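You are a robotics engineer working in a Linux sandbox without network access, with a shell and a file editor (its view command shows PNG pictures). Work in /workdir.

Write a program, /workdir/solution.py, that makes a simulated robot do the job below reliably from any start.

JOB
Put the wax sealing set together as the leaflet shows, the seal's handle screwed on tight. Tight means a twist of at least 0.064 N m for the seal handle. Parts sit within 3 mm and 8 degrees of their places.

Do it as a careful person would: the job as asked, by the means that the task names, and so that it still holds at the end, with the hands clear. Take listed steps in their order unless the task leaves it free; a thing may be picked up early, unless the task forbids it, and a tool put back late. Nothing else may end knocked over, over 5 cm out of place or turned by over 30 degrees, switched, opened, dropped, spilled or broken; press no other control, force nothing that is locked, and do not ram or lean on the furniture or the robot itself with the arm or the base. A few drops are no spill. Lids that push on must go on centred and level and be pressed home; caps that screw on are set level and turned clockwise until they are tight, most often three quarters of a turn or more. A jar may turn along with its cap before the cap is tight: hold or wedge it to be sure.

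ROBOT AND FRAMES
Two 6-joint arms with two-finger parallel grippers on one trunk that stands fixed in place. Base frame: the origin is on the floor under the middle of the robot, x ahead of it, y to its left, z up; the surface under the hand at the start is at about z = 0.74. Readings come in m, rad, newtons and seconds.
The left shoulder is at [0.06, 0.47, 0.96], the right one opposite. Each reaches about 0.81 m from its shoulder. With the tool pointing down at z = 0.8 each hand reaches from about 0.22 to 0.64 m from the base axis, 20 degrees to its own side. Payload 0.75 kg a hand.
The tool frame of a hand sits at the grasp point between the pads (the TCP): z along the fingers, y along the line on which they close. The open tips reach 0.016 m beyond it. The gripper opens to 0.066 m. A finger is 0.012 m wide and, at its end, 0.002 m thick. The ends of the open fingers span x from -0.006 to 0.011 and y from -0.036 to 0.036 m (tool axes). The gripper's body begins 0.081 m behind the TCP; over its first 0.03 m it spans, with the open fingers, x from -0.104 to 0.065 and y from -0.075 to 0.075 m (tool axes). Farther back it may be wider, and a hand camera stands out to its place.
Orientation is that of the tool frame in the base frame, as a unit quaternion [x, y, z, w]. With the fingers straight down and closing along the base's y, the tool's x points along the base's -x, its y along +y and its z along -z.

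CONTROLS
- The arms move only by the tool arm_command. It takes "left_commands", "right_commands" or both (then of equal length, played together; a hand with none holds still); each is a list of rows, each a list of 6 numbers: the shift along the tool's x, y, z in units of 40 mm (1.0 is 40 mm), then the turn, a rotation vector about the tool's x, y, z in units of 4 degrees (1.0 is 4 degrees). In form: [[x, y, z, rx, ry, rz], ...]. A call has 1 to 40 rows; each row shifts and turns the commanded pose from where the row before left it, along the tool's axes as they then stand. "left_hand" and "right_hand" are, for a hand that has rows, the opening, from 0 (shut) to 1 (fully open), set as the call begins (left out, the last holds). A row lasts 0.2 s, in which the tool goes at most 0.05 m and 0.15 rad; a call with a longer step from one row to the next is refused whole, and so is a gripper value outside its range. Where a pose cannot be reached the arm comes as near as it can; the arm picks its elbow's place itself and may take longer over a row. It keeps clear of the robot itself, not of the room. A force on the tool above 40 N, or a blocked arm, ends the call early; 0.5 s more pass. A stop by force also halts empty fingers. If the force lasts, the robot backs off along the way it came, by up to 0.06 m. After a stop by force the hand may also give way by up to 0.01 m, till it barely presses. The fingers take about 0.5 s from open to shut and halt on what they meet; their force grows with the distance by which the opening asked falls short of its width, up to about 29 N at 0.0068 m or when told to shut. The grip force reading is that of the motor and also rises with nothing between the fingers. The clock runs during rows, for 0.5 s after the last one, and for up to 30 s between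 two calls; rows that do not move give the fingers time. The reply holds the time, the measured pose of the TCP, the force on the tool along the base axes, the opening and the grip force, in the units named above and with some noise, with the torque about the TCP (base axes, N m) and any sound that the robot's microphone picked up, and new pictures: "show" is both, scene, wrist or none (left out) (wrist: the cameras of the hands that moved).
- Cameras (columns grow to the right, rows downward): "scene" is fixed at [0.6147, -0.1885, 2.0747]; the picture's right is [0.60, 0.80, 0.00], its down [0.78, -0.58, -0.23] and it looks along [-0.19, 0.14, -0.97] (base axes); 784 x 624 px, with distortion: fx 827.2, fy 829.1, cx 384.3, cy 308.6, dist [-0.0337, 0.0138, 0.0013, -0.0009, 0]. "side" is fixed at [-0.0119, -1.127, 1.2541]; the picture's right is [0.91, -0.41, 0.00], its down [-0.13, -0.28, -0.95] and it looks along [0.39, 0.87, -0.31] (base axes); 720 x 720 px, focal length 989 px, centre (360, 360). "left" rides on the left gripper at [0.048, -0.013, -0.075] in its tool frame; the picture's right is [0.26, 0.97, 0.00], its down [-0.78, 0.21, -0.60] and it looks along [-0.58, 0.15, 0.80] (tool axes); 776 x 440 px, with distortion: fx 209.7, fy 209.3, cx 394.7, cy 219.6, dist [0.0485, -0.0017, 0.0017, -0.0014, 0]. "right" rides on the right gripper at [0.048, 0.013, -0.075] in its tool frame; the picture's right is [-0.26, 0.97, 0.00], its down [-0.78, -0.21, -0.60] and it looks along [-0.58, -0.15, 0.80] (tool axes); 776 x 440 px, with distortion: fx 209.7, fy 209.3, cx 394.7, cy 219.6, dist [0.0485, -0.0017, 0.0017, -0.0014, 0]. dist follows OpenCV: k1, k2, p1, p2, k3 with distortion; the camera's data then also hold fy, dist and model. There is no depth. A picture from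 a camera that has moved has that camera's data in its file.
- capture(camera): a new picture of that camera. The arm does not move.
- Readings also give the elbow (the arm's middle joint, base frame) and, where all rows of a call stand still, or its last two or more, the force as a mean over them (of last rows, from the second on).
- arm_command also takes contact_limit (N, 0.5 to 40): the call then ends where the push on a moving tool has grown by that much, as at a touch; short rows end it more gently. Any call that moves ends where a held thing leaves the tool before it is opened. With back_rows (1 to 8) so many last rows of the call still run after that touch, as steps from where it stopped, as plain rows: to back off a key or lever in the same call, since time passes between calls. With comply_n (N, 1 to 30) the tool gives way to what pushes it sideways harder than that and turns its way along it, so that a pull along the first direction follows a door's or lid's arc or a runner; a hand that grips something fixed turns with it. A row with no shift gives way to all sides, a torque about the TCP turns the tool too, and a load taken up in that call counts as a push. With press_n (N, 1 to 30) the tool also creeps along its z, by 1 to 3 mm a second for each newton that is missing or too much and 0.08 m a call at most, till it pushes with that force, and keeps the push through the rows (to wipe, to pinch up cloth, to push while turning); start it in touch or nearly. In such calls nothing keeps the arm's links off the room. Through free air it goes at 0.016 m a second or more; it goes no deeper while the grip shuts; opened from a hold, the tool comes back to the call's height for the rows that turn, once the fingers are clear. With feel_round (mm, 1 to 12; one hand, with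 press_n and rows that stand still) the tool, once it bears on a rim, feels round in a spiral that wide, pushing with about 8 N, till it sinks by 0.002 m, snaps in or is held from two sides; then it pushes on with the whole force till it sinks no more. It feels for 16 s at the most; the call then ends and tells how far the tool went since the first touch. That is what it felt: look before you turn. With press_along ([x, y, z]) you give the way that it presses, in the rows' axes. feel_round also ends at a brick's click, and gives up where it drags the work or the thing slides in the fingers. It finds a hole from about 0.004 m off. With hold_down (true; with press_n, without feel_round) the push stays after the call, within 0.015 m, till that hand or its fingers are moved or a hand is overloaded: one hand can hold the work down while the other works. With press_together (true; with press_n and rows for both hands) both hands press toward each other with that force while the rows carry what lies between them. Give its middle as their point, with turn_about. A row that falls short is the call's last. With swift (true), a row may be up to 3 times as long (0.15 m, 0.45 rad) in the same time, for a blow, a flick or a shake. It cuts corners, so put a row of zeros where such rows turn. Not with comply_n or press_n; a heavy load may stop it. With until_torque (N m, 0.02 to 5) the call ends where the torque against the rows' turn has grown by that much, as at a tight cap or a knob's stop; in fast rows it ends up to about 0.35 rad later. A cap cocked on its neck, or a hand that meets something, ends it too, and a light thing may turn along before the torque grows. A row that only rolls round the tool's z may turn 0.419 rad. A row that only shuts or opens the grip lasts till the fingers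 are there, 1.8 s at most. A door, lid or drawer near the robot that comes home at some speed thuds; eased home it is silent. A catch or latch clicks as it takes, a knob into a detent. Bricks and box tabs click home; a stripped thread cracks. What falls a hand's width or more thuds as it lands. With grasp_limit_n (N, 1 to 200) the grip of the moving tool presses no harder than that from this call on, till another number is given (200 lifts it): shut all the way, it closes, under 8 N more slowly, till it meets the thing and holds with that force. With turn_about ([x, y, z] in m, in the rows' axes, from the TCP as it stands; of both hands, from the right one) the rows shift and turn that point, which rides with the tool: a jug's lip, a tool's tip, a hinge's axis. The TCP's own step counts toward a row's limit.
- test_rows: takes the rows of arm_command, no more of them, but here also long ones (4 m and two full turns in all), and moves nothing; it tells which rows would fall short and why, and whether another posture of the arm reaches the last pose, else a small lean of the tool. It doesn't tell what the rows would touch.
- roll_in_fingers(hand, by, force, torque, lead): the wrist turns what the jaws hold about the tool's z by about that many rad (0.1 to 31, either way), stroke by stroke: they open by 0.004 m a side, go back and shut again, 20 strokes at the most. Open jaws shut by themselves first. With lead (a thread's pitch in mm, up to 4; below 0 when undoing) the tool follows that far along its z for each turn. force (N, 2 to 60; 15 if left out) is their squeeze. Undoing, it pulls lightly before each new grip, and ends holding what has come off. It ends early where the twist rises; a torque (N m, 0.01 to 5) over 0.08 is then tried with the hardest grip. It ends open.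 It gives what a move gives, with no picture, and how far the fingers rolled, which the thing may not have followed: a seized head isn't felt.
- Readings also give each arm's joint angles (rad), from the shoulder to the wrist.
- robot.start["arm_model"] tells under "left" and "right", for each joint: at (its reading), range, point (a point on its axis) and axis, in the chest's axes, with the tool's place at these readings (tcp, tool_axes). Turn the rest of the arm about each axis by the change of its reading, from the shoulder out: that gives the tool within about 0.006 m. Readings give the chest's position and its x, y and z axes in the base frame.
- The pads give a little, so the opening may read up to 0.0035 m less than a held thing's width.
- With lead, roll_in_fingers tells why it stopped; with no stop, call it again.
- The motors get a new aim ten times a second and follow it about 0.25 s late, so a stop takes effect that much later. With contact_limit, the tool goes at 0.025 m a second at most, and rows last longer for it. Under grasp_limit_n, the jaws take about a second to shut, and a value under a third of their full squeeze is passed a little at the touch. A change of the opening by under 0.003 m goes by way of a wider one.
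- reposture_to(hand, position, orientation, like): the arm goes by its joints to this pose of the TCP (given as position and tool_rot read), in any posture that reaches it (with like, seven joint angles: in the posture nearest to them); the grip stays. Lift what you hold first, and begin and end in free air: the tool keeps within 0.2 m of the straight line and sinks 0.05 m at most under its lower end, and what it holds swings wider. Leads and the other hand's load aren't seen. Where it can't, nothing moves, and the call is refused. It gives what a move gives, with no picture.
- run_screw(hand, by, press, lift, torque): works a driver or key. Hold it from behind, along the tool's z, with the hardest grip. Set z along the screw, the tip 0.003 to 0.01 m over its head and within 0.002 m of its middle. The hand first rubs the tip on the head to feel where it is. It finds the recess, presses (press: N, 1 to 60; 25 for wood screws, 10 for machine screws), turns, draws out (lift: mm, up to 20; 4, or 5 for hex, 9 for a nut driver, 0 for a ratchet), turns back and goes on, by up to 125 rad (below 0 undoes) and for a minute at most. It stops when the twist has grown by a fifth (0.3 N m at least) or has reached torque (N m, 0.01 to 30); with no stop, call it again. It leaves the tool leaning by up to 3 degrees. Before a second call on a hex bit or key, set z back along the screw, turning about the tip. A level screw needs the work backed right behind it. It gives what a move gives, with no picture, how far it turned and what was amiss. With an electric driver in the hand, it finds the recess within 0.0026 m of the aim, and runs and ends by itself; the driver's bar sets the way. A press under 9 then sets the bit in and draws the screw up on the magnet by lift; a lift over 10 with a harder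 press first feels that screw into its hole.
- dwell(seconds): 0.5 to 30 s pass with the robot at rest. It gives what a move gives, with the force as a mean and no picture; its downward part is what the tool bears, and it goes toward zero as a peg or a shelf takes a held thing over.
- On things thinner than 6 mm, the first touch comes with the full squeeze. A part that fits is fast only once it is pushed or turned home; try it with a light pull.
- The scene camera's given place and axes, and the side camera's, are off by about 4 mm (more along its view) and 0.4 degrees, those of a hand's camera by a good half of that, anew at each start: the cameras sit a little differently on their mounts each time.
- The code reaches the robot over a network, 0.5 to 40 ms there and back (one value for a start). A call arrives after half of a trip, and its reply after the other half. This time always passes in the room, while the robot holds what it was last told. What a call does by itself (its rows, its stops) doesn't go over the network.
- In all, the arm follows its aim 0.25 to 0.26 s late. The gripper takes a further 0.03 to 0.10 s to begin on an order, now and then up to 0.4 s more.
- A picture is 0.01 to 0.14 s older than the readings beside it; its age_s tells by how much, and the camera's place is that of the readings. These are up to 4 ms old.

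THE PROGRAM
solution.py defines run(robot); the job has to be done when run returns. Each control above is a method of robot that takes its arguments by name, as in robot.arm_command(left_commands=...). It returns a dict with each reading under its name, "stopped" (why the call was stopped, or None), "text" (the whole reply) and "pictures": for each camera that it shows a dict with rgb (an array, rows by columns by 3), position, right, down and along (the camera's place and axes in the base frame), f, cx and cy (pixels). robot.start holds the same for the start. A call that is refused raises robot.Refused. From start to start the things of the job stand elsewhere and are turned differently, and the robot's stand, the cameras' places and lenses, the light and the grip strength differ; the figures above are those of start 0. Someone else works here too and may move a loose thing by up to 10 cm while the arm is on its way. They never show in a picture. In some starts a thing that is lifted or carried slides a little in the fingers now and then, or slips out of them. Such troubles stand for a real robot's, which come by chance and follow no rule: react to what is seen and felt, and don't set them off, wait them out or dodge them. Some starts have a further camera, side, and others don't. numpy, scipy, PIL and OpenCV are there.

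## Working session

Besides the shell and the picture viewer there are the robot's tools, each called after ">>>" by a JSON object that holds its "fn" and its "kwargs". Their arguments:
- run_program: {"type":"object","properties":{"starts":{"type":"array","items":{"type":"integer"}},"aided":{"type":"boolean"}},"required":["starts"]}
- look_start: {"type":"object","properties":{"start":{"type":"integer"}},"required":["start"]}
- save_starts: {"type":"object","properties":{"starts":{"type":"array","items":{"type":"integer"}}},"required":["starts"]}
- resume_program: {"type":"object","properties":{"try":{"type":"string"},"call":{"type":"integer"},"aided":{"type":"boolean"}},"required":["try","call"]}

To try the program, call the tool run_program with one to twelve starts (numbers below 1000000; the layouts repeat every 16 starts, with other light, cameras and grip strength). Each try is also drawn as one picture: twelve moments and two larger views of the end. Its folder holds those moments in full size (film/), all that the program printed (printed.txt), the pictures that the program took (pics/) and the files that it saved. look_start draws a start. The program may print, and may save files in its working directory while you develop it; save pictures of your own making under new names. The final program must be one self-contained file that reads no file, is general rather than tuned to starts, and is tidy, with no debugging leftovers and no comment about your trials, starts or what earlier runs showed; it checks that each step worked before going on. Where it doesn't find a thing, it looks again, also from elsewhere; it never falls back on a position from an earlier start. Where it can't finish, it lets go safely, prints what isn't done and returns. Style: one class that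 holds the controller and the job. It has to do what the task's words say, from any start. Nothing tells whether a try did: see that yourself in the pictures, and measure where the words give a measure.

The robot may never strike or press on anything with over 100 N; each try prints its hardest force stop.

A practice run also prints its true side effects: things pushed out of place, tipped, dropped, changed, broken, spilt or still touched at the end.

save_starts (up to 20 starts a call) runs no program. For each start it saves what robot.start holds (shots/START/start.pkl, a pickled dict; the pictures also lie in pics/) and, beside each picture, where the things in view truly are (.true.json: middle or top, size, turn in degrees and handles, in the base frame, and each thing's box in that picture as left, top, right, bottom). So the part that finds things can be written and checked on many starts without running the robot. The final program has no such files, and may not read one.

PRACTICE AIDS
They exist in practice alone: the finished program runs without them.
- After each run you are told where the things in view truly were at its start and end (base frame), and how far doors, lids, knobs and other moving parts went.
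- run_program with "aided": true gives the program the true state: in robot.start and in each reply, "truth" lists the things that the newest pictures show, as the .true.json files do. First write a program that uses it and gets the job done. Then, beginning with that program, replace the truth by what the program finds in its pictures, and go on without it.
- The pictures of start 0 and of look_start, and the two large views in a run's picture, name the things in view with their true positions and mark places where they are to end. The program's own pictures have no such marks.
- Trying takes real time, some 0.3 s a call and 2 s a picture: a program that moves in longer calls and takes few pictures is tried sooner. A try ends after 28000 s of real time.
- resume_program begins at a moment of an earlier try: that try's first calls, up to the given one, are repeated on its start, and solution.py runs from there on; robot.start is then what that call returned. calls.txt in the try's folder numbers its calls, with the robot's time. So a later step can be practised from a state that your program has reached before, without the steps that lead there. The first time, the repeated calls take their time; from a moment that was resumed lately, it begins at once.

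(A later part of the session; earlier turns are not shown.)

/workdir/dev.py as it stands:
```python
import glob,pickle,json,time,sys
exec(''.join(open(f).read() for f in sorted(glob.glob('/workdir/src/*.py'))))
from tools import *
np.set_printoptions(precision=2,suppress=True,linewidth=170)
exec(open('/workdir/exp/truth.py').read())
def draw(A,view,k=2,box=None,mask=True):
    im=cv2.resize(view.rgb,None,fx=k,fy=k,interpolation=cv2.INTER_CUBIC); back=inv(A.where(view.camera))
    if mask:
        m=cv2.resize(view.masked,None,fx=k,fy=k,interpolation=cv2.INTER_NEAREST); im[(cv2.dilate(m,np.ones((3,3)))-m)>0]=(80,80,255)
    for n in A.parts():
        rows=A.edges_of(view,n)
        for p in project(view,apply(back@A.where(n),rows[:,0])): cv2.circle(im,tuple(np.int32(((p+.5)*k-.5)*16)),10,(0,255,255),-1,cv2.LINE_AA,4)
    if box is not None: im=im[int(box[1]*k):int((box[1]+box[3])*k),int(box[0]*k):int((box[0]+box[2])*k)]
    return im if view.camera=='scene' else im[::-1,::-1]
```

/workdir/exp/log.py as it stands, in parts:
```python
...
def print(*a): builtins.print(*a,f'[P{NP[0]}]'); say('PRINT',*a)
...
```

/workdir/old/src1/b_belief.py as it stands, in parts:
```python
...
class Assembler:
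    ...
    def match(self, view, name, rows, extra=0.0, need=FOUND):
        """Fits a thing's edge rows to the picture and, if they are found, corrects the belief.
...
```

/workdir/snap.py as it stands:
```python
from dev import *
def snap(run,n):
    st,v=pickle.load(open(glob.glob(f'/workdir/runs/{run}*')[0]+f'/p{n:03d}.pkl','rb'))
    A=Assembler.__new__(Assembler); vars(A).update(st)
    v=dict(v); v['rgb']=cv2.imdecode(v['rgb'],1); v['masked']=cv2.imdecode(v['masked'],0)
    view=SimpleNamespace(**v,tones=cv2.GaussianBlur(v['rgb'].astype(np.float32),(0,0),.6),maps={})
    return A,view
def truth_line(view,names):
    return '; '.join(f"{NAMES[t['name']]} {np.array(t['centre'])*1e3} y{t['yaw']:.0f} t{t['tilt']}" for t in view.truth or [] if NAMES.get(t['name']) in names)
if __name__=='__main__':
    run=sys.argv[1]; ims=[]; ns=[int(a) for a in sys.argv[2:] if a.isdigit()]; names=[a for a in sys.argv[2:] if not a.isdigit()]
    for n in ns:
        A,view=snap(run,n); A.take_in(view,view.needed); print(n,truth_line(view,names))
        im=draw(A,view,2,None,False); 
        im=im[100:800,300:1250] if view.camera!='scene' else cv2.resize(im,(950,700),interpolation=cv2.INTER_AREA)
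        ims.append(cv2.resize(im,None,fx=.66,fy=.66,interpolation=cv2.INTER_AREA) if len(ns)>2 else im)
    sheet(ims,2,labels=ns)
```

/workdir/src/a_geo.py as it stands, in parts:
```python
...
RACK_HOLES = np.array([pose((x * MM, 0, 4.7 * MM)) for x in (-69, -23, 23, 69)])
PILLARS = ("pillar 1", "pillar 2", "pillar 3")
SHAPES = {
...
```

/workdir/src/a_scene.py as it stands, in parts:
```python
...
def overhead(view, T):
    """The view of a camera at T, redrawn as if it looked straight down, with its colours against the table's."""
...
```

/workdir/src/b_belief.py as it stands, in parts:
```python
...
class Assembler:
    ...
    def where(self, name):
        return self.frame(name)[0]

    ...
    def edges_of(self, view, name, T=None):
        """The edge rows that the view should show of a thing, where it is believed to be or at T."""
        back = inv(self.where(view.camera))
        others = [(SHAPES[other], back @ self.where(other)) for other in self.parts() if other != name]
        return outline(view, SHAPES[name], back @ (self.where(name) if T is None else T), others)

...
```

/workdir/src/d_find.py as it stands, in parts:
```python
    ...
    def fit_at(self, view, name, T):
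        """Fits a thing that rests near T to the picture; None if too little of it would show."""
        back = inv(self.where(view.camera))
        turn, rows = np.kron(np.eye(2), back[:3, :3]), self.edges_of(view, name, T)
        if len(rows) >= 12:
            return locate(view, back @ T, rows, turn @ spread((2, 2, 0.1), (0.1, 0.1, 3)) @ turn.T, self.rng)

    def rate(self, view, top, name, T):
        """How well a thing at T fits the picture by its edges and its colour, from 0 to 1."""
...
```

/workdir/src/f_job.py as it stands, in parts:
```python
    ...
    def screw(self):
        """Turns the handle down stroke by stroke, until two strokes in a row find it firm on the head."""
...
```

View /workdir/v/a.png

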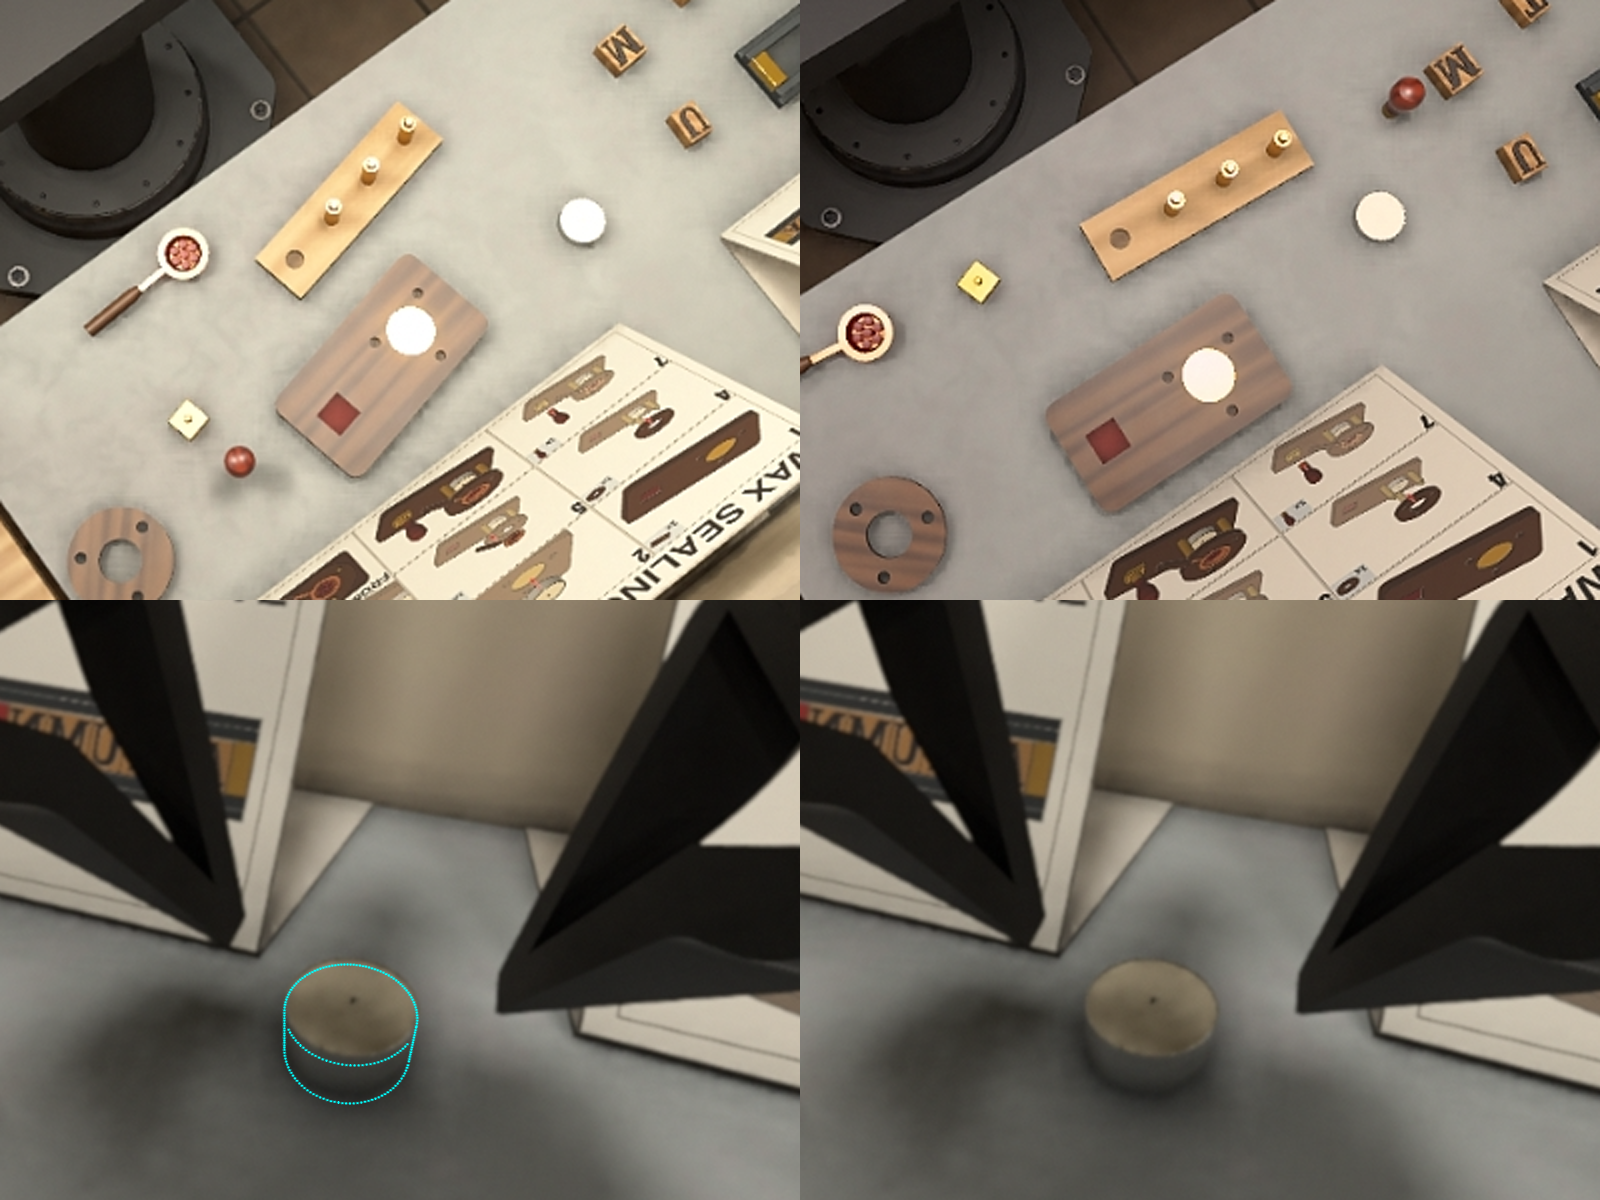

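```bash
cd /workdir && export OMP_NUM_THREADS=1 OPENBLAS_NUM_THREADS=1 && cat > shares.py <<'E'
import sys,re,glob,numpy as np,collections
S=collections.defaultdict(list)
for d in sys.argv[1:]:
  for f in sorted(glob.glob(f'runs/{d}*/log.txt')):
    cur=None; k=0
    for l in open(f):
        m=re.match(r' *>(take|put|let_go|screw|inspect|survey|align)\s*(\w+)?( \d)?',l)
        if m:
            ph=m[1]; k=0; cur=('han' if ph=='screw' else (m[2] or '')[:3]+(m[3] or '').strip()) if ph in('take','put','let_go','screw') else None
        m=re.match(r' *P(\d+)',l)
        if m and cur:
            k+=1
            for n in (cur,)+(('boa',) if ph in('put','screw') else ()):
                x=re.search(n+r'/(\d+):([\d+]+)',l)
                S[n[:3],ph+('-lift' if ph=='take' and k==4 else '')].append((max(map(int,x[2].split('+'))) if x else -1,int(x[1]) if x else 0,f.split('/')[1].replace('start','')+':'+m[1]))
for k in sorted(S):
    v=sorted(S[k]); print(*k,len(v),'med',v[len(v)//2][0],'low',' '.join(f'{a}/{b}@{c}' for a,b,c in v[:4] if a<70))
E
python shares.py 019; python - <<'E'
from snap import *
for r in ('019_start0','019_start7','019_start5'):
    A,v=snap(r,2); A0,v=snap(r,1); A.local['scene']=A0.local['scene']
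    for n in PILLARS: del A.local[n]
    top=overhead(v,A.where('scene')); out=[]
    for h in RACK_HOLES:
        T=A.where('rack')@h; f=A.fit_at(v,'pillar 1',T); out.append(f'{len(A.edges_of(v,"pillar 1",T))} {f.share:.2f} {A.rate(v,top,"pillar 1",T):.2f}')
    print(r,out)
E
```

```text
boa put 377 med 93 low -1/0@019_13:46 -1/0@019_13:47 -1/0@019_13:48 -1/0@019_13:49
boa screw 100 med 97 low 61/224@019_11:101
han let_go 8 med 87 low 
han put 35 med 90 low 
han screw 100 med 87 low 
han take 24 med 94 low 
han take-lift 8 med 95 low 
hea let_go 12 med 89 low 
hea put 63 med 86 low 
hea take 36 med 88 low 63/158@019_2:86
hea take-lift 12 med 85 low 
pil let_go 27 med 90 low 
pil put 120 med 91 low 
pil take 83 med 95 low 49/162@019_4:25 67/69@019_4:24
pil take-lift 27 med 92 low 
rin let_go 14 med 90 low 
rin put 80 med 84 low 37/374@019_9:98 39/374@019_9:100 51/395@019_9:73 55/393@019_9:75
rin take 47 med 97 low 8/586@019_12:57 12/592@019_9:45
rin take-lift 15 med 91 low 
spo let_go 8 med 86 low 
spo put 35 med 85 low 
spo take 24 med 90 low 
spo take-lift 8 med 89 low 59/250@019_11:54 62/229@019_10:54
tea let_go 10 med 83 low 
tea put 44 med 89 low 13/129@019_7:21
tea take 45 med 81 low 6/188@019_8:6 57/185@019_5:6 60/185@019_5:8 67/94@019_7:14
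tea take-lift 10 med 92 low 
019_start0 ['40 0.62 0.07', '39 0.95 0.27', '39 0.92 0.31', '40 0.97 0.41']
019_start7 ['40 0.70 0.07', '39 0.85 0.37', '39 0.92 0.41', '41 0.93 0.48']
019_start5 ['43 0.35 0.00', '42 0.90 0.50', '43 0.93 0.51', '43 0.95 0.52']
```

```bash
cd /workdir && awk '/>fit ring/{c++} c>=1' runs/019_start9/log.txt | grep -v ">travel\|^ *c \[\|grip" | cut -c1-210 | head -75
```

```text
>fit ring  #193 t260/436
 plan ring cost=2.399 hand=right grasp=[-29.8  -7.4  20.4]/120/140 end=0
 >take ring right [-29.8  -7.4  20.4]/120/140  #193 t260/436
  P45 #200 rin/592:9+10+12+10 boa/144:77 pil1/21:95
PRINT Step failed: not where it should be: ring
>recover  #200 t285/461
 >survey  #202 t289/466
  P46 #205 boa/181:97 spo/128:98 rac/124:99 rin/96:4 pil1/42:90 pil2/41:85 pil3/40:88 hea/39:82 han/37:97 tea/35:77
  spot ring (None, '[ 581.1 -135.7  740. ] ax[0. 0.] yaw106.2')
>fit ring  #205 t299/478
 plan ring cost=2.557 hand=right grasp=[-29.8  -7.4  20.4]/120/140 end=0
 >plan_stopover ring [ 581.1 -135.7  740. ]/106/0  #205 t299/478
 <plan_stopover cost=2.601 hand=right grasp=[-25.5  14.8  21.4]/60/170 end=2 place=[ 555. -120.  740.]/140/0
 >take ring right [-29.8  -7.4  20.4]/120/140  #205 t299/483
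  P47 #209 rin/578:97 boa/118:95 hea/30:90
  P48 #211 rin/483:96 boa/104:93 pil1/33:100 hea/37:68
  P49 #213 rin/447:96 boa/93:89 hea/33:85 pil1/28:100
  >settle right [ 598.2 -162.1  760.3]/-134/140 across=0.8 height=1.3 #213 t319/502
  <settle True
  P50 #220 rin/386:30+23+90(7mmW) boa/127:90 pil1/52:92 tea/33:76 hea/34:76
    held ring [11.9 28.  24.1] ax[-35.8   6.4] yaw107.7 on board [-256.9  -12.5    8. ] ax[4.4 4.3] yaw13.0 w 0.0251
 plan ring cost=1.209 hand=right grasp=[-30.2  -8.5  22.9]/111/141 end=0
 >put ring board [-36.   0.  56.]/0/0  #220 t326/511
   STOPPED stopped in row 1 (right hand): the held thing left the tool; the commanded pose is now the measured one
   TEXT stopped in row 1 (right hand): the held thing left the tool; the commanded pose is now the measured one
   >anchor right  #221 t328/513
PRINT Step failed: stopped in row 1 (right hand): the held thing left the tool; the commanded pose is now the measured one
>recover  #222 t328/513
 >survey  #225 t334/517
  P51 #228 boa/183:97 spo/128:98 rac/124:99 rin/97:94 pil1/42:88 pil2/40:88 pil3/40:88 hea/39:77 han/37:97 tea/35:77
  spot ring (None, '[ 581.5 -136.5  740. ] ax[ 0. -0.] yaw109.5')
>fit ring  #228 t344/529
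 plan ring cost=2.809 hand=right grasp=[-27.7 -14.   19.6]/135/135 end=0
 >plan_stopover ring [ 581.5 -136.5  740. ]/110/0  #228 t344/529
 <plan_stopover cost=2.878 hand=right grasp=[-25.5  14.8  21.4]/60/170 end=2 place=[ 555. -135.  740.]/142/0
 >take ring right [-27.7 -14.   19.6]/135/135  #228 t344/533
  P52 #232 rin/585:97 hea/104:77 rac/72:92 han/43:79 boa/36:89
  P53 #234 rin/488:95 hea/99:60 rac/64:89 han/44:66
  P54 #236 rin/443:92 hea/91:62 rac/58:91 han/31:65
  >settle right [ 604.8 -158.8  759.6]/-116/135 across=0.8 height=1.3 #236 t364/553
  <settle True
  P55 #244 rin/369:79+81(5mm) hea/99:61 rac/99:94 boa/67:96 han/49:69
    held ring [ 9.5 28.6 17.2] ax[-40.4   0.2] yaw125.2 on board [-261.1   -9.2   12.5] ax[ 0.1 -0.4] yaw12.4 w 0.0257
 plan ring cost=1.287 hand=right grasp=[-24.1 -16.4  18.8]/135/135 end=0
 >put ring board [-36.   0.  56.]/0/0  #244 t371/563
  P56 #248 rin/382:83+83 pil2/162:81 boa/147:93 pil1/92:80 tea/73:70 rac/27:96
    held ring [ 9.3 28.6 17.3] ax[-39.8   0.1] yaw127.7 on board [-34.9   1.1  85.3] ax[-0.9  1.1] yaw-2.4 w 0.0256
  P57 #250 rin/386:78+78 boa/161:90 pil2/114:86 pil1/83:90 tea/74:62 rac/71:99
    held ring [ 9.3 28.6 17.3] ax[-39.7   0.1] yaw128.0 on board [-35.8   1.8  69.5] ax[-0.1 -0.1] yaw-0.4 w 0.0255
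  >settle right [565.   59.9 825. ]/-126/136 [ 9.3 28.6 17.3] 0.6  #250 t380/577
  <settle False
  P58 #259 rin/386:77+77 boa/163:89+88 tea/125:81 pil2/90:90 pil1/72:93 rac/74:99
    held ring [ 9.3 28.5 17.3] ax[-39.3   0.2] yaw128.4 on board [-35.6   0.1  64.5] ax[-0.8  0.3] yaw-0.1 w 0.0255
  >sink right [565.1  59.9 815. ]/-126/137 [ 9.3 28.5 17.3] 0.007 0.6  #259 t387/588
  P59 #274 rin/387:77+79 boa/157:88+87 tea/120:89 pil2/87:91 rac/79:99 pil1/67:96
    held ring [ 9.  28.7 17.6] ax[-38.8  -0.1] yaw129.1 on board [-35.9  -0.2  63.7] ax[-0.9  0.6] yaw-0.1 w 0.0253
  P60 #276 rin/388:78+77 boa/179:83+83 rac/89:98 pil2/80:88 pil1/70:84 tea/59:80
    held ring [ 8.9 28.7 17.7] ax[-38.7  -0.1] yaw129.4 on board [-38.9   1.5  63.4] ax[ 0.2 -0. ] yaw-0.4 w 0.0253
  >settle right [565.3  59.9 825.3]/-125/138 [ 8.9 28.7 17.7] 0.6  #276 t400/614
  <settle True
  P61 #279 rin/390:77+79 boa/150:87+88 pil2/100:91 pil1/78:92 rac/79:97 tea/68:82
    held ring [ 8.9 28.8 17.8] ax[-38.5  -0.1] yaw129.6 on board [-36.5   0.7  67.9] ax[-0.7  0.5] yaw-0.4 w 0.0256
  >sink right [565.4  60.  815.4]/-125/138 [ 8.9 28.8 17.8] 0.007 0.6  #279 t402/619
  P62 #282 rin/392:79+79 boa/130:82+77 pil2/116:84 pil1/83:92 rac/76:95 tea/75:84
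    held ring [ 8.8 28.8 17.9] ax[-38.4  -0.1] yaw130.4 on board [-35.6  -0.9  70.6] ax[-0.8  1.3] yaw-0.6 w 0.0254
  P63 #284 rin/393:79+79 boa/167:83+84 pil2/103:88 rac/92:97 pil1/80:89 tea/67:87
    held ring [ 8.8 28.8 17.9] ax[-38.4  -0.1] yaw131.1 on board [-37.9   3.2  69.8] ax[-0.1  0.3] yaw-0.7 w 0.0254
  >settle right [565.2  60.9 825.5]/-123/138 [ 8.8 28.8 17.9] 0.6  #284 t407/629
  <settle True
  P64 #290 rin/395:82+81 boa/142:73+76+78+79 pil2/93:90 rac/94:94 pil1/69:91 tea/65:86
    held ring [ 8.8 28.8 17.9] ax[-38.3  -0.1] yaw131.4 on board [-36.3   1.1  65.6] ax[-0.6  0.7] yaw-0.3 w 0.0253
  >sink right [565.3  61.  815.5]/-123/138 [ 8.8 28.8 17.9] 0.007 0.6  #290 t411/637
  P65 #307 rin/396:81+81 boa/141:80+81 tea/120:67 rac/96:95 pil2/88:90 pil1/69:87
    held ring [ 8.8 28.9 18. ] ax[-38.2  -0.3] yaw132.5 on board [-35.7   0.9  63.5] ax[-0.6  0.3] yaw-1.2 w 0.0254
  P66 #309 rin/393:80+80 boa/200:79+80 rac/117:98 pil2/77:82 pil1/73:37 tea/53:87
```

```bash
cd /workdir && export OMP_NUM_THREADS=1 OPENBLAS_NUM_THREADS=1 && python snap.py 019_start9 55 58 59 65 72 73 ring; awk '/>sink right .565.1/{c++} c==1' runs/019_start9/log.txt | head -17 | cut -c1-120; grep -n "held ring\|PRINT\|>put\|>take" runs/019_start9/log.txt | sed -n '22,70p' | cut -c1-150 | awk 'NR%3==0 || /PRINT|>/'
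```

```text
55 ring [ 582. -145.  758.] y-1 t0
58 ring [547.  79. 810.] y-12 t1
59 ring [547.  79. 809.] y-12 t1
65 ring [546.  78. 809.] y-11 t1
72 ring [540.  69. 809.] y-9 t1
73 ring [544.  73. 807.] y-10 t8
  >sink right [565.1  59.9 815. ]/-126/137 [ 9.3 28.5 17.3] 0.007 0.6  #259 t387/588
   c [ 0.2 -0.3 -2.2] went [ 0.2  0.7 -0.2] F [4.6 4.3 0.9]
   c [ 0.  -0.8  0. ] went [-0.2 -0.9 -0.3] F [6.1 5.5 0.7]
   c [ 0.2 -0.2 -2.2] went [ 0.7  0.2 -0.4] F [8.1 8.3 1.5]
   c [-0.3 -0.3  0. ] went [-0.4 -0.7  0.4] F [-11.6 -10.9   1.4]
   c [-0.   0.2 -2.2] went [ 0.2  0.1 -0.5] F [-16.6 -16.    3.1]
   c [-0.2  0.1 -2.2] went [0.7 0.9 0.3] F [5.7 4.7 2.3]
   c [-0.7 -0.5  0. ] went [-0.  -1.4 -0.3] F [-16.9 -14.5   2.3]
   c [-0.6  0.5  0. ] went [ 0.   0.3 -0.1] F [-14.3 -13.4   3.3]
   c [-0.7  0.3  0. ] went [-0.1  0.  -0. ] F [-16.7 -15.4   2.3]
   c [-0.6  0.2  0. ] went [-0.1  0.  -0. ] F [-7.6 -7.9  3.6]
   c [-0.5  0.2  0. ] went [-1.3  0.5  0.3] F [-17.  -14.7   2.8]
   c [ 0.4 -0.2  0. ] went [0.  0.1 0. ] F [-15.1 -15.2   2.8]
   c [ 0.4 -0.2  0. ] went [ 0.5 -0.3 -0.2] F [3.7 3.2 3.3]
   c [ 0.1 -0.  -2.2] went [ 0.3  0.2 -0.1] F [-0.1 -1.6  3.5]
  P59 #274 rin/387:77+79 boa/157:88+87 tea/120:89 pil2/87:91 rac/79:99 pil1/67:96
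    held ring [ 9.  28.7 17.6] ax[-38.8  -0.1] yaw129.1 on board [-35.9  -0.2  63.7] ax[-0.9  0.6] yaw-0.1 w 0.0253
368:    held ring [ 8.8 28.8 17.9] ax[-38.4  -0.1] yaw130.4 on board [-35.6  -0.9  70.6] ax[-0.8  1.3] yaw-0.6 w 0.0254
398:    held ring [ 8.8 28.9 18. ] ax[-38.2  -0.3] yaw132.5 on board [-35.7   0.9  63.5] ax[-0.6  0.3] yaw-1.2 w 0.0254
423:    held ring [ 8.7 28.9 17.9] ax[-38.   -0.6] yaw133.6 on board [-37.1   0.9  63.8] ax[-1.2  0.8] yaw-0.6 w 0.0254
459:    held ring [ 8.5 29.  17.7] ax[-38.2  -1.4] yaw133.8 on board [-38.3   0.8  63.5] ax[-1.3  0.9] yaw-0.6 w 0.0253
474:PRINT Step failed: not where it should be: ring
484:  >put ring None [555. -30. 740.]/116/0  #372 t484/789
488:PRINT Step failed: not where it should be: ring
499:  >put ring None [ 525. -150.  740.]/137/0  #378 t506/826
504:     held ring [ 6.7 29.8 16.4] ax[-35.6  -9.1] yaw137.7 on board [-264.1   50.8    0.7] ax[ 0.2 -1. ] yaw38.9 w 0.025
527: >take ring right [-29.8  -7.4  20.4]/120/140  #396 t530/869
550:  >put ring None [ 555. -135.  740.]/135/0  #415 t552/899
553:     held ring [ 8.4 28.5 17.4] ax[-36.  -0.] yaw116.8 on board [-253.    22.4   15.8] ax[-0.3 -0.6] yaw36.0 w 0.0256
574:     held ring [ 8.4 28.4 17.6] ax[-36.1   0.1] yaw116.8 on board [-252.9   18.5    0. ] ax[ 0.1 -0.3] yaw36.9 w 0.0256
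583: >take ring right [-30.4  -6.4  19.6]/120/135  #439 t573/941
603: >put ring board [-36.   0.  56.]/0/0  #458 t595/973
620:    held ring [ 8.  28.8 15.7] ax[-38.5  -3.6] yaw117.1 on board [-38.2   3.5  62.8] ax[-3.5 -1.1] yaw-0.2 w 0.0262
627:PRINT Step failed: not where it should be: ring
635: >put ring board [-36.   0.  56.]/0/0  #480 t626/1031
639:PRINT Step failed: not where it should be: ring
643: >put ring None [555. -30. 740.]/126/0  #483 t636/1049
655:    held ring [ 5.8 29.5 14.6] ax[-34.5 -13.7] yaw124.8 on board [-149.1    6.1    2.2] ax[-0.3  0.3] yaw28.4 w 0.0248
666:PRINT Not done: ring, spoon, head, handle, tightening the handle
```

View /workdir/v/a.png

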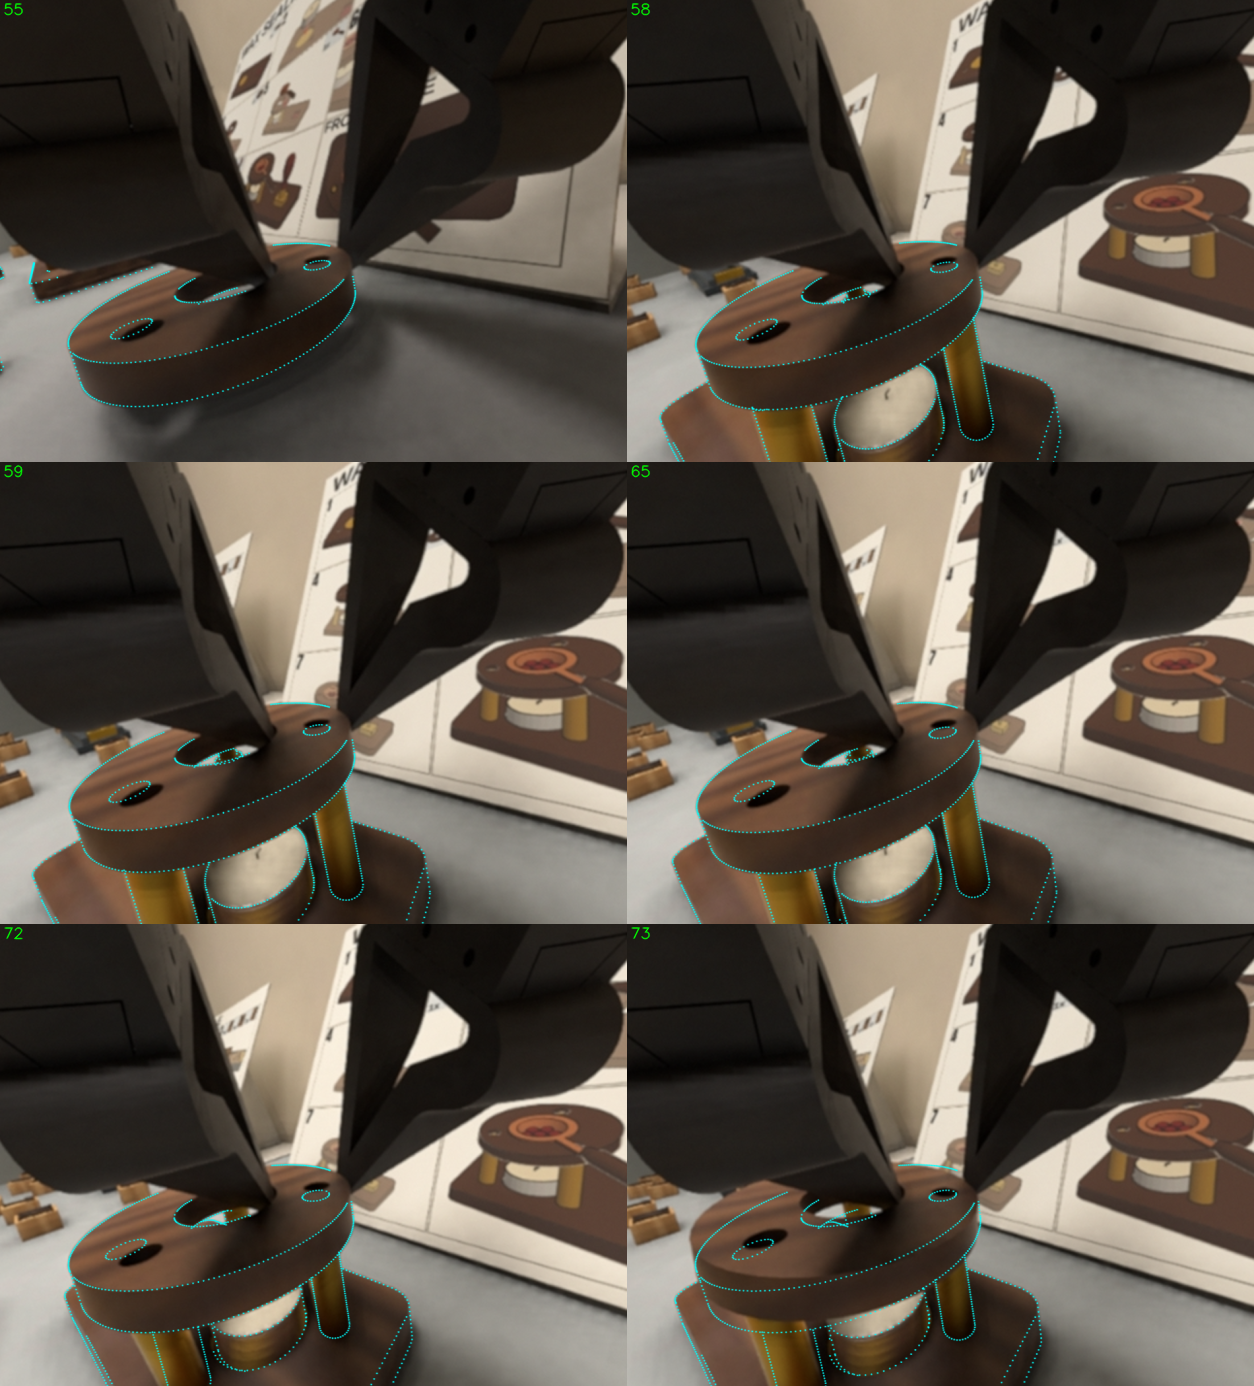

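```bash
cd /workdir && export OMP_NUM_THREADS=1 OPENBLAS_NUM_THREADS=1 && cat > brief.py <<'E'
import sys,re,glob
for d in sys.argv[1:]:
  for f in sorted(glob.glob(f'runs/{d}*/log.txt')):
    out=[]
    for l in open(f):
        s=l.strip(); t=re.search(r' t(\d+)/',s)
        if s.startswith('>fit'): w=s.split(); out.append(f' {w[1][:3]}{w[2] if w[2].isdigit() else ""}@{t[1]}')
        elif s.startswith('>take'): out.append(s.split('[')[0].split()[-1][0]+str(180-int(re.search(r'\]/-?\d+/(\d+)',s)[1])))
        elif s.startswith('>put') and 'None' in s: out.append('_T')
        elif s.startswith('>sink'): out.append('.')
        elif s.startswith('<settle False'): out.append('~')
        elif s.startswith('>screw'): out.append(f' screw@{t[1]}')
        elif s.startswith('<plan_strokes'): out.append(s[14]+str(180-int(s.split('/')[-1].split(',')[0]))+'x'+s.split('..')[-1]+':')
        elif s.startswith('<stroke'): out.append('F' if 'True' in s else '-')
        elif s.startswith('>inspect'): out.append(' I')
        elif s.startswith('doubted'): out.append(' ?'+','.join(x[:3] for x in eval(s[8:])) if len(s)<60 else '')
        elif s.startswith('>survey'): out.append(' S')
        elif s.startswith('PRINT Step'): out.append(' !'+s[19:][-24:]+'!')
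        elif s.startswith('END'): out.append(' END '+s.split()[1].split('.')[0])
    print(f.split('/')[1].replace('start',''),''.join(out))
E
python brief.py 019_start2 019_start4 019_start6 019_start8 019_start1?; for s in 2 4 6 8 10 11 12; do echo -n "$s: "; awk '/>screw/{c++} c==1' runs/019_start$s/log.txt | awk '/^  s /{a=a" "$(NF-2); next} />stroke/{p2=p1;p1=a;a=""} /handle on board/{h=h" "$6} END{print substr(p2,length(p2)-20)" |"p1" |"a; print "    "h}'; done
```

```text
019_2  S tea@64l20. pil1@118l25. pil3@155r20. pil2@213l15. rin@266r20. spo@320r10~. hea@368r15...... hea@480r30. han@520l40. screw@583r20x29:----------FF I END 937
019_4  S tea@72l25. pil1@124l35. pil3@164r15 !e it should be: pillar 3! S pil3@209r20~... pil2@292l20~. rin@348r20. spo@401r5~. hea@444r15. han@477r15. screw@523r15x29:----------FF I END 867
019_6  S tea@66l10~_T. tea@121r15. pil1@177r15. pil3@218r5~. pil2@262r10. rin@302r5~~. spo@353r0. hea@397l0_T. hea@446r5. han@511r25. screw@558r0x37:--------FF I END 889
019_8  S tea@65l35 !e it should be: tealight! S tea@101r20. pil1@148r15~. pil2@190r15. pil3@235r5. rin@276r10. spo@321r0. hea@369r35. han@416l10_T. ?spo I han@469r5. screw@530r0x37:--------FF I END 862
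019_10  S tea@70l25. pil2@117l30. pil3@162l20. pil1@201l20. rin@239r15. spo@291r31.. hea@367l10. han@416l15. screw@456l15x31:---------FF I END 771
019_11  S tea@64l30~~. pil2@126r20. pil3@180l25. pil1@233r25~. rin@298r15. spo@338r31~. hea@401r0_T. hea@437l15. han@492l15. screw@530l30x27:--------~---FF I END 869
019_12  S tea@69l15~. pil1@123l25... pil2@202l15~~. pil3@250l15~. rin@295r5_T. rin@348l35 !where it should be: ring! S rin@389r5~_T. rin@431l35~. spo@496r30~. hea@560l15~_T. hea@618r25_T. hea@665r30~. han@705l25.~. screw@776l40x19:----------------FF I END 1156
019_13  S tea@70l25. pil1@121l30~. pil3@174l25. pil2@219l20. rin@264r5_T. rin@315r45. spo@361r30. hea@411 !o hand can take the head! S hea@429 !o hand can take the head! S hea@435 !o hand can take the head! S hea@435 !o hand can take the head! END 434
2: -13 7 -46 -38 -23 -21 | 10 -50 -53 -126 -176 | -94 -275
     27.3] 27.5] 26.9] 26.9] 26.6] 25.9] 25.5] 25.2] 24.6] 24.4] 24.1] 23.6] 23.2] 23.2] 23.1]
4: 8 -36 -61 -72 -52 -48 | -28 -24 -89 -58 -258 | -219
     26.9] 27. 26.9] 25.7] 25.6] 25.2] 24.5] 24.5] 24. 23.6] 22.8] 22.4] 23.2] 23.3] 23.3]
6: 11 -78 -121 -116 -115 | -313 | -162 -358
     26.9] 26.9] 26.7] 26.6] 26.1] 25.2] 24.4] 24.3] 24. 23.5] 23.1] 23.2] 23.3]
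8:  -49 -26 -54 -93 -112 | -245 | -358
     27.1] 27.2] 27.1] 26.8] 26.3] 25.9] 25.5] 24.4] 23.2] 23.3] 24. 24. 23.7]
10: 12 -18 -23 -7 -20 -60 | 50 -4 -61 -3 10 37 4 -113 -91 -107 -81 -295 | -325
     27.1] 27.2] 27.4] 26.8] 26.5] 26.3] 25.5] 25.2] 24.7] 24.3] 24. 23.1] 23.2] 23.1]
11: 9 -60 -57 7 -101 -137 | -136 -172 | -130 -277
     27.1] 27.1] 27. 26.9] 26.3] 26. 25.6] 25.1] 24.8] 24.3] 23.9] 23.6] 23.2] 23.2] 23.4] 23.4]
12: 26 10 3 0 -51 -58 -38 | -45 -241 | -47 -49 -74 -189
     27.1] 27.2] 27.3] 27.1] 26.9] 27. 26.3] 26.2] 26. 25.7] 25.2] 25. 24.8] 24.5] 24.3] 23.9] 23.6] 23.4] 23.3] 24.1] 24.
```

```bash
cd /workdir && export OMP_NUM_THREADS=1 OPENBLAS_NUM_THREADS=1 && grep -B6 -A8 "PRINT Step" runs/019_start4/log.txt | grep -v travel | cut -c1-170; python snap.py 019_start4 24 25 pillar rack; cp v/a.png v/b.png; python - <<'E'
from snap import *
for r,ns,nm in(('019_start8',(1,6),'tealight'),('019_start12',(1,56,57),'ring'),('019_start9',(1,45),'ring')):
    for n in ns: print(r,n,truth_line(snap(r,n)[1],[nm]))
E
```

```text
 plan pillar 3 cost=0.262 hand=right grasp=[-1.4 -0.8 47.7]/-150/165 end=7
 >take pillar 3 right [-1.4 -0.8 47.7]/-150/165  #89 t164/276
  P24 #94 boa/149:89(3mm) hea/95:89 pil3/69:20+22+51+67(44mmW) rin/32:100
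  P25 #96 pil3/162:48+40+47+49 rin/148:100 boa/121:80 hea/93:87 rac/41:98 pil1/39:87 tea/37:86
PRINT Step failed: not where it should be: pillar 3
>recover  #96 t190/305
 >grip left 0.0392  #96 t190/305
 <grip 0.0394
 >grip right 0.046  #97 t193/307
 <grip 0.0457
 >survey  #99 t196/310
  P26 #103 boa/292:87 spo/173:98 rin/127:94 rac/122:99 pil3/55:29 pil1/50:82 tea/49:76 hea/49:90 pil2/43:95 han/40:92
24 pillar [565. -17. 775.] y-14 t0; pillar [419. 117. 773.] y-96 t0; pillar [415.  71. 773.] y-96 t0
25 pillar [565. -17. 775.] y-14 t0; pillar [419. 117. 773.] y-96 t0; pillar [415.  71. 773.] y-96 t0
019_start8 1 tealight [484. 145. 747.] y52 t0
019_start8 6 tealight [445.  80. 747.] y52 t0
019_start12 1 ring [ 558. -230.  745.] y9 t0
019_start12 56 ring [496. -66. 745.] y72 t0
019_start12 57 ring [ 528. -155.  745.] y67 t0
019_start9 1 ring [579. -68. 745.] y-12 t0
019_start9 45 ring [ 583. -137.  745.] y-14 t0
```

View /workdir/v/b.png

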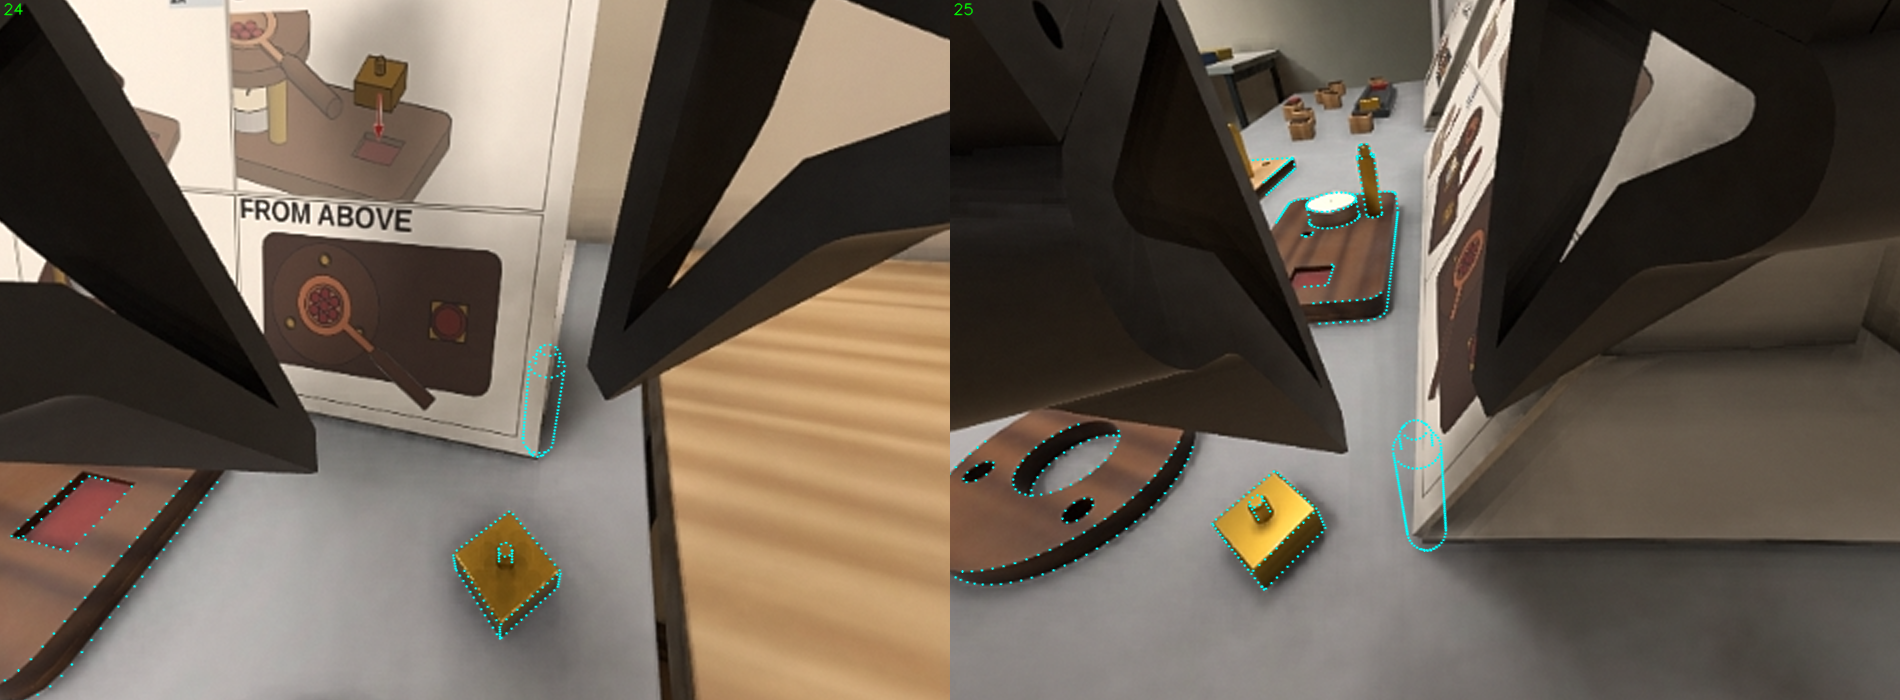

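```bash
cd /workdir && export OMP_NUM_THREADS=1 OPENBLAS_NUM_THREADS=1 && grep -h TEXT runs/019_start*/log.txt | sed 's/^ *//' | sort | uniq -c | sort -rn | cut -c1-200 | head; awk '/>fit head/{c++} c==1' runs/019_start2/log.txt | grep -v "travel\|settle\|grip" | grep -v "^   c" | cut -c1-140 | sed -n '1,26p;50,60p'; awk '/>fit head/{c++} c==1' runs/019_start2/log.txt | awk '/>sink/{c++} c==1' | head -12 | cut -c1-100; python snap.py 019_start2 63 64 67 78 head board
```

```text
      1 TEXT stopped in row 1 (right hand): the held thing left the tool; the commanded pose is now the measured one
      1 TEXT right hand out of reach, approached as far as the arm can: row 1 (row 1: joint 2 at its end (1 is at the shoulder); short by 0.005 m and 0.017 rad)
>fit head  #259 t368/566
 plan head cost=0.5581 hand=right grasp=[-1.6  0.  25.2]/180/165 end=2
 >take head right [-1.6  0.  25.2]/180/165  #259 t368/566
  P60 #263 spo/198:71 boa/168:96 rac/129:97(3mm) rin/105:91 hea/92:90 pil3/46:93 tea/38:66
  P61 #265 hea/177:88+87 spo/168:68 boa/137:93 rac/116:98 rin/99:78 pil3/48:88
  P62 #267 boa/211:81 hea/177:82 spo/165:66 rac/105:98 rin/82:79 pil3/50:70
  P63 #275 hea/125:86+86 rac/110:97 spo/108:72 boa/79:71 rin/40:85 pil3/24:100
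    held head [ 4.3 -0.1 24.8] ax[-14.2   1.2] yaw-179.8 on board [  30.  -128.4   12.7] ax[-1.2 -0.3] yaw103.5 w 0.0228
 plan head cost=0.3204 hand=right grasp=[-2.  -0.4 25.1]/180/166 end=2
 >put head board [54.   0.  10.4]/180/0  #275 t385/589
  P64 #279 boa/217:90 hea/125:85+84 rin/116:99 spo/85:94 rac/43:98 tea/33:73 pil1/33:82
    held head [ 4.7  0.7 24.4] ax[-15.7   0.5] yaw-179.0 on board [52.9 -0.4 36.5] ax[-1.3  0.3] yaw179.6 w 0.0228
  P65 #281 boa/224:88+83 hea/125:88+86 rin/122:97 spo/91:79 tea/49:80 pil1/37:86 rac/35:91 pil3/20:60
    held head [ 4.8  0.7 24.1] ax[-15.8   0.7] yaw-179.0 on board [53.6 -0.7 22.8] ax[-0.1 -0.1] yaw-179.7 w 0.0228
  P66 #285 boa/207:91 hea/124:83+83 rin/123:98 spo/93:84 tea/47:62 rac/44:91 pil1/39:95 pil3/21:81
    held head [ 4.9  0.6 24.1] ax[-16.    0.7] yaw-179.3 on board [54.  -1.  15.7] ax[-0.4  0.3] yaw-179.7 w 0.0228
  >sink right [520.3 -80.3 775. ]/-86/164 [ 4.9  0.6 24.1] 0.0036 0.6  #285 t399/612
  P67 #304 boa/214:81+92(0mmW) hea/124:82+85 rin/122:93 spo/91:87 tea/47:70 rac/42:95 pil1/39:95 pil3/20:70
    held head [ 5.1  0.7 23.8] ax[-16.4   0.6] yaw-179.4 on board [53.5 -0.2 14.7] ax[-0.6  0.1] yaw-179.5 w 0.0228
  P68 #306 boa/185:91 rin/130:95 hea/101:85+86 spo/92:86 tea/47:66 pil1/41:93 rac/41:90 pil3/21:71
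    held head [ 5.   0.6 24.2] ax[-16.5   0.3] yaw179.6 on board [55.2 -1.2 13. ] ax[-0.8  0.8] yaw-178.9 w 0.0228
  P69 #313 boa/226:86+86 rin/129:95 hea/124:80+79 spo/72:89 rac/57:89 tea/46:70 pil1/39:97
    held head [ 5.   0.5 24.2] ax[-16.3   0.7] yaw180.0 on board [52.6  0.6 18. ] ax[ 0.2 -0.1] yaw179.7 w 0.0228
  >sink right [519.8 -80.6 775.2]/-87/163 [ 5.   0.5 24.2] 0.0036 0.6  #313 t419/661
  P70 #323 boa/223:90 rin/128:98 hea/123:82+80 spo/81:86 rac/53:89 tea/47:74 pil1/39:92
    held head [ 4.9  0.3 24.2] ax[-16.2   1.5] yaw-179.3 on board [53.   0.4 18. ] ax[ 0.3 -1.2] yaw179.6 w 0.0228
  P81 #383 boa/212:89+89 rin/124:96 hea/123:81+82 spo/89:82 rac/47:91 tea/46:76 pil1/39:92 pil3/20:75
    held head [ 4.8  0.4 24.3] ax[-15.8   1. ] yaw-179.6 on board [53.9 -1.2 16.8] ax[ 0.2 -0.3] yaw179.8 w 0.0228
  >sink right [519.4 -81.5 775.7]/-87/164 [ 4.8  0.4 24.3] 0.0036 0.6  #383 t470/774
  P82 #390 boa/221:91 hea/125:82+82 rin/124:96 spo/85:84 rac/52:88 tea/46:80 pil1/39:95
    held head [ 4.9  0.9 24. ] ax[-15.9   0.3] yaw-179.4 on board [53.2 -0.6 18.9] ax[0.2 0.1] yaw179.8 w 0.0228
  >let_go head board  #390 t475/782
   P83 #394 boa/230:93 hea/178:77+81(7mm) rin/166:98 spo/129:90 pil3/41:85 pil1/33:79 tea/33:64 han/30:80 rac/21:81
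      head on board [57.5  0.1 14.3] ax[-3.6 -3.7] yaw177.8 
  >sink right [520.3 -80.3 775. ]/-86/164 [ 4.9  0.6 24.1] 0.0036 0.6  #285 t399/612
   c [0.7 0.  0. ] went [ 1.4 -0.3  0. ] F [ 1.1 -0.3  2.4]
   c [-0.3  0.2 -2.2] went [ 0.9  0.4 -0.3] F [2.9 0.7 2.5]
   c [-0.9 -0.1  0. ] went [-0.1  0.1 -0.2] F [-2.3 -2.1  2.4]
   c [-0.8 -0.2  0. ] went [-1.7  1.  -0.4] F [-5.6 -2.9  0.9]
   c [ 0.4 -0.8  0. ] went [-1.3 -1.2 -0.5] F [-14.2  -9.3   2.6]
   c [1.3 0.  0. ] went [ 0.1 -0.1  0. ] F [-10.6  -7.8   3.2]
   c [1.3 0.1 0. ] went [ 2.2  0.9 -0. ] F [1.1 2.2 3.3]
   c [-0.3 -0.6  0. ] went [-0.1 -0.  -0.2] F [3.8 4.3 4.2]
   c [-0.2 -0.6  0. ] went [ 0.   0.1 -0.2] F [6.8 5.9 8. ]
   c [-0.2 -0.7  0. ] went [0.  0.1 0.1] F [-7.1 -4.7  4.3]
   c [-0.2 -0.7  0. ] went [ 0.  -0.1 -0. ] F [-3.9 -1.7  3.6]
63 board [510. -31. 747.] y-88 t0; head [382. -67. 764.] y-164 t1
64 board [510. -31. 747.] y-88 t0; head [513. -84. 787.] y-87 t0
67 board [510. -31. 747.] y-88 t0; head [513. -84. 765.] y-87 t1
78 board [510. -32. 747.] y-88 t0; head [512. -84. 770.] y-87 t2
```

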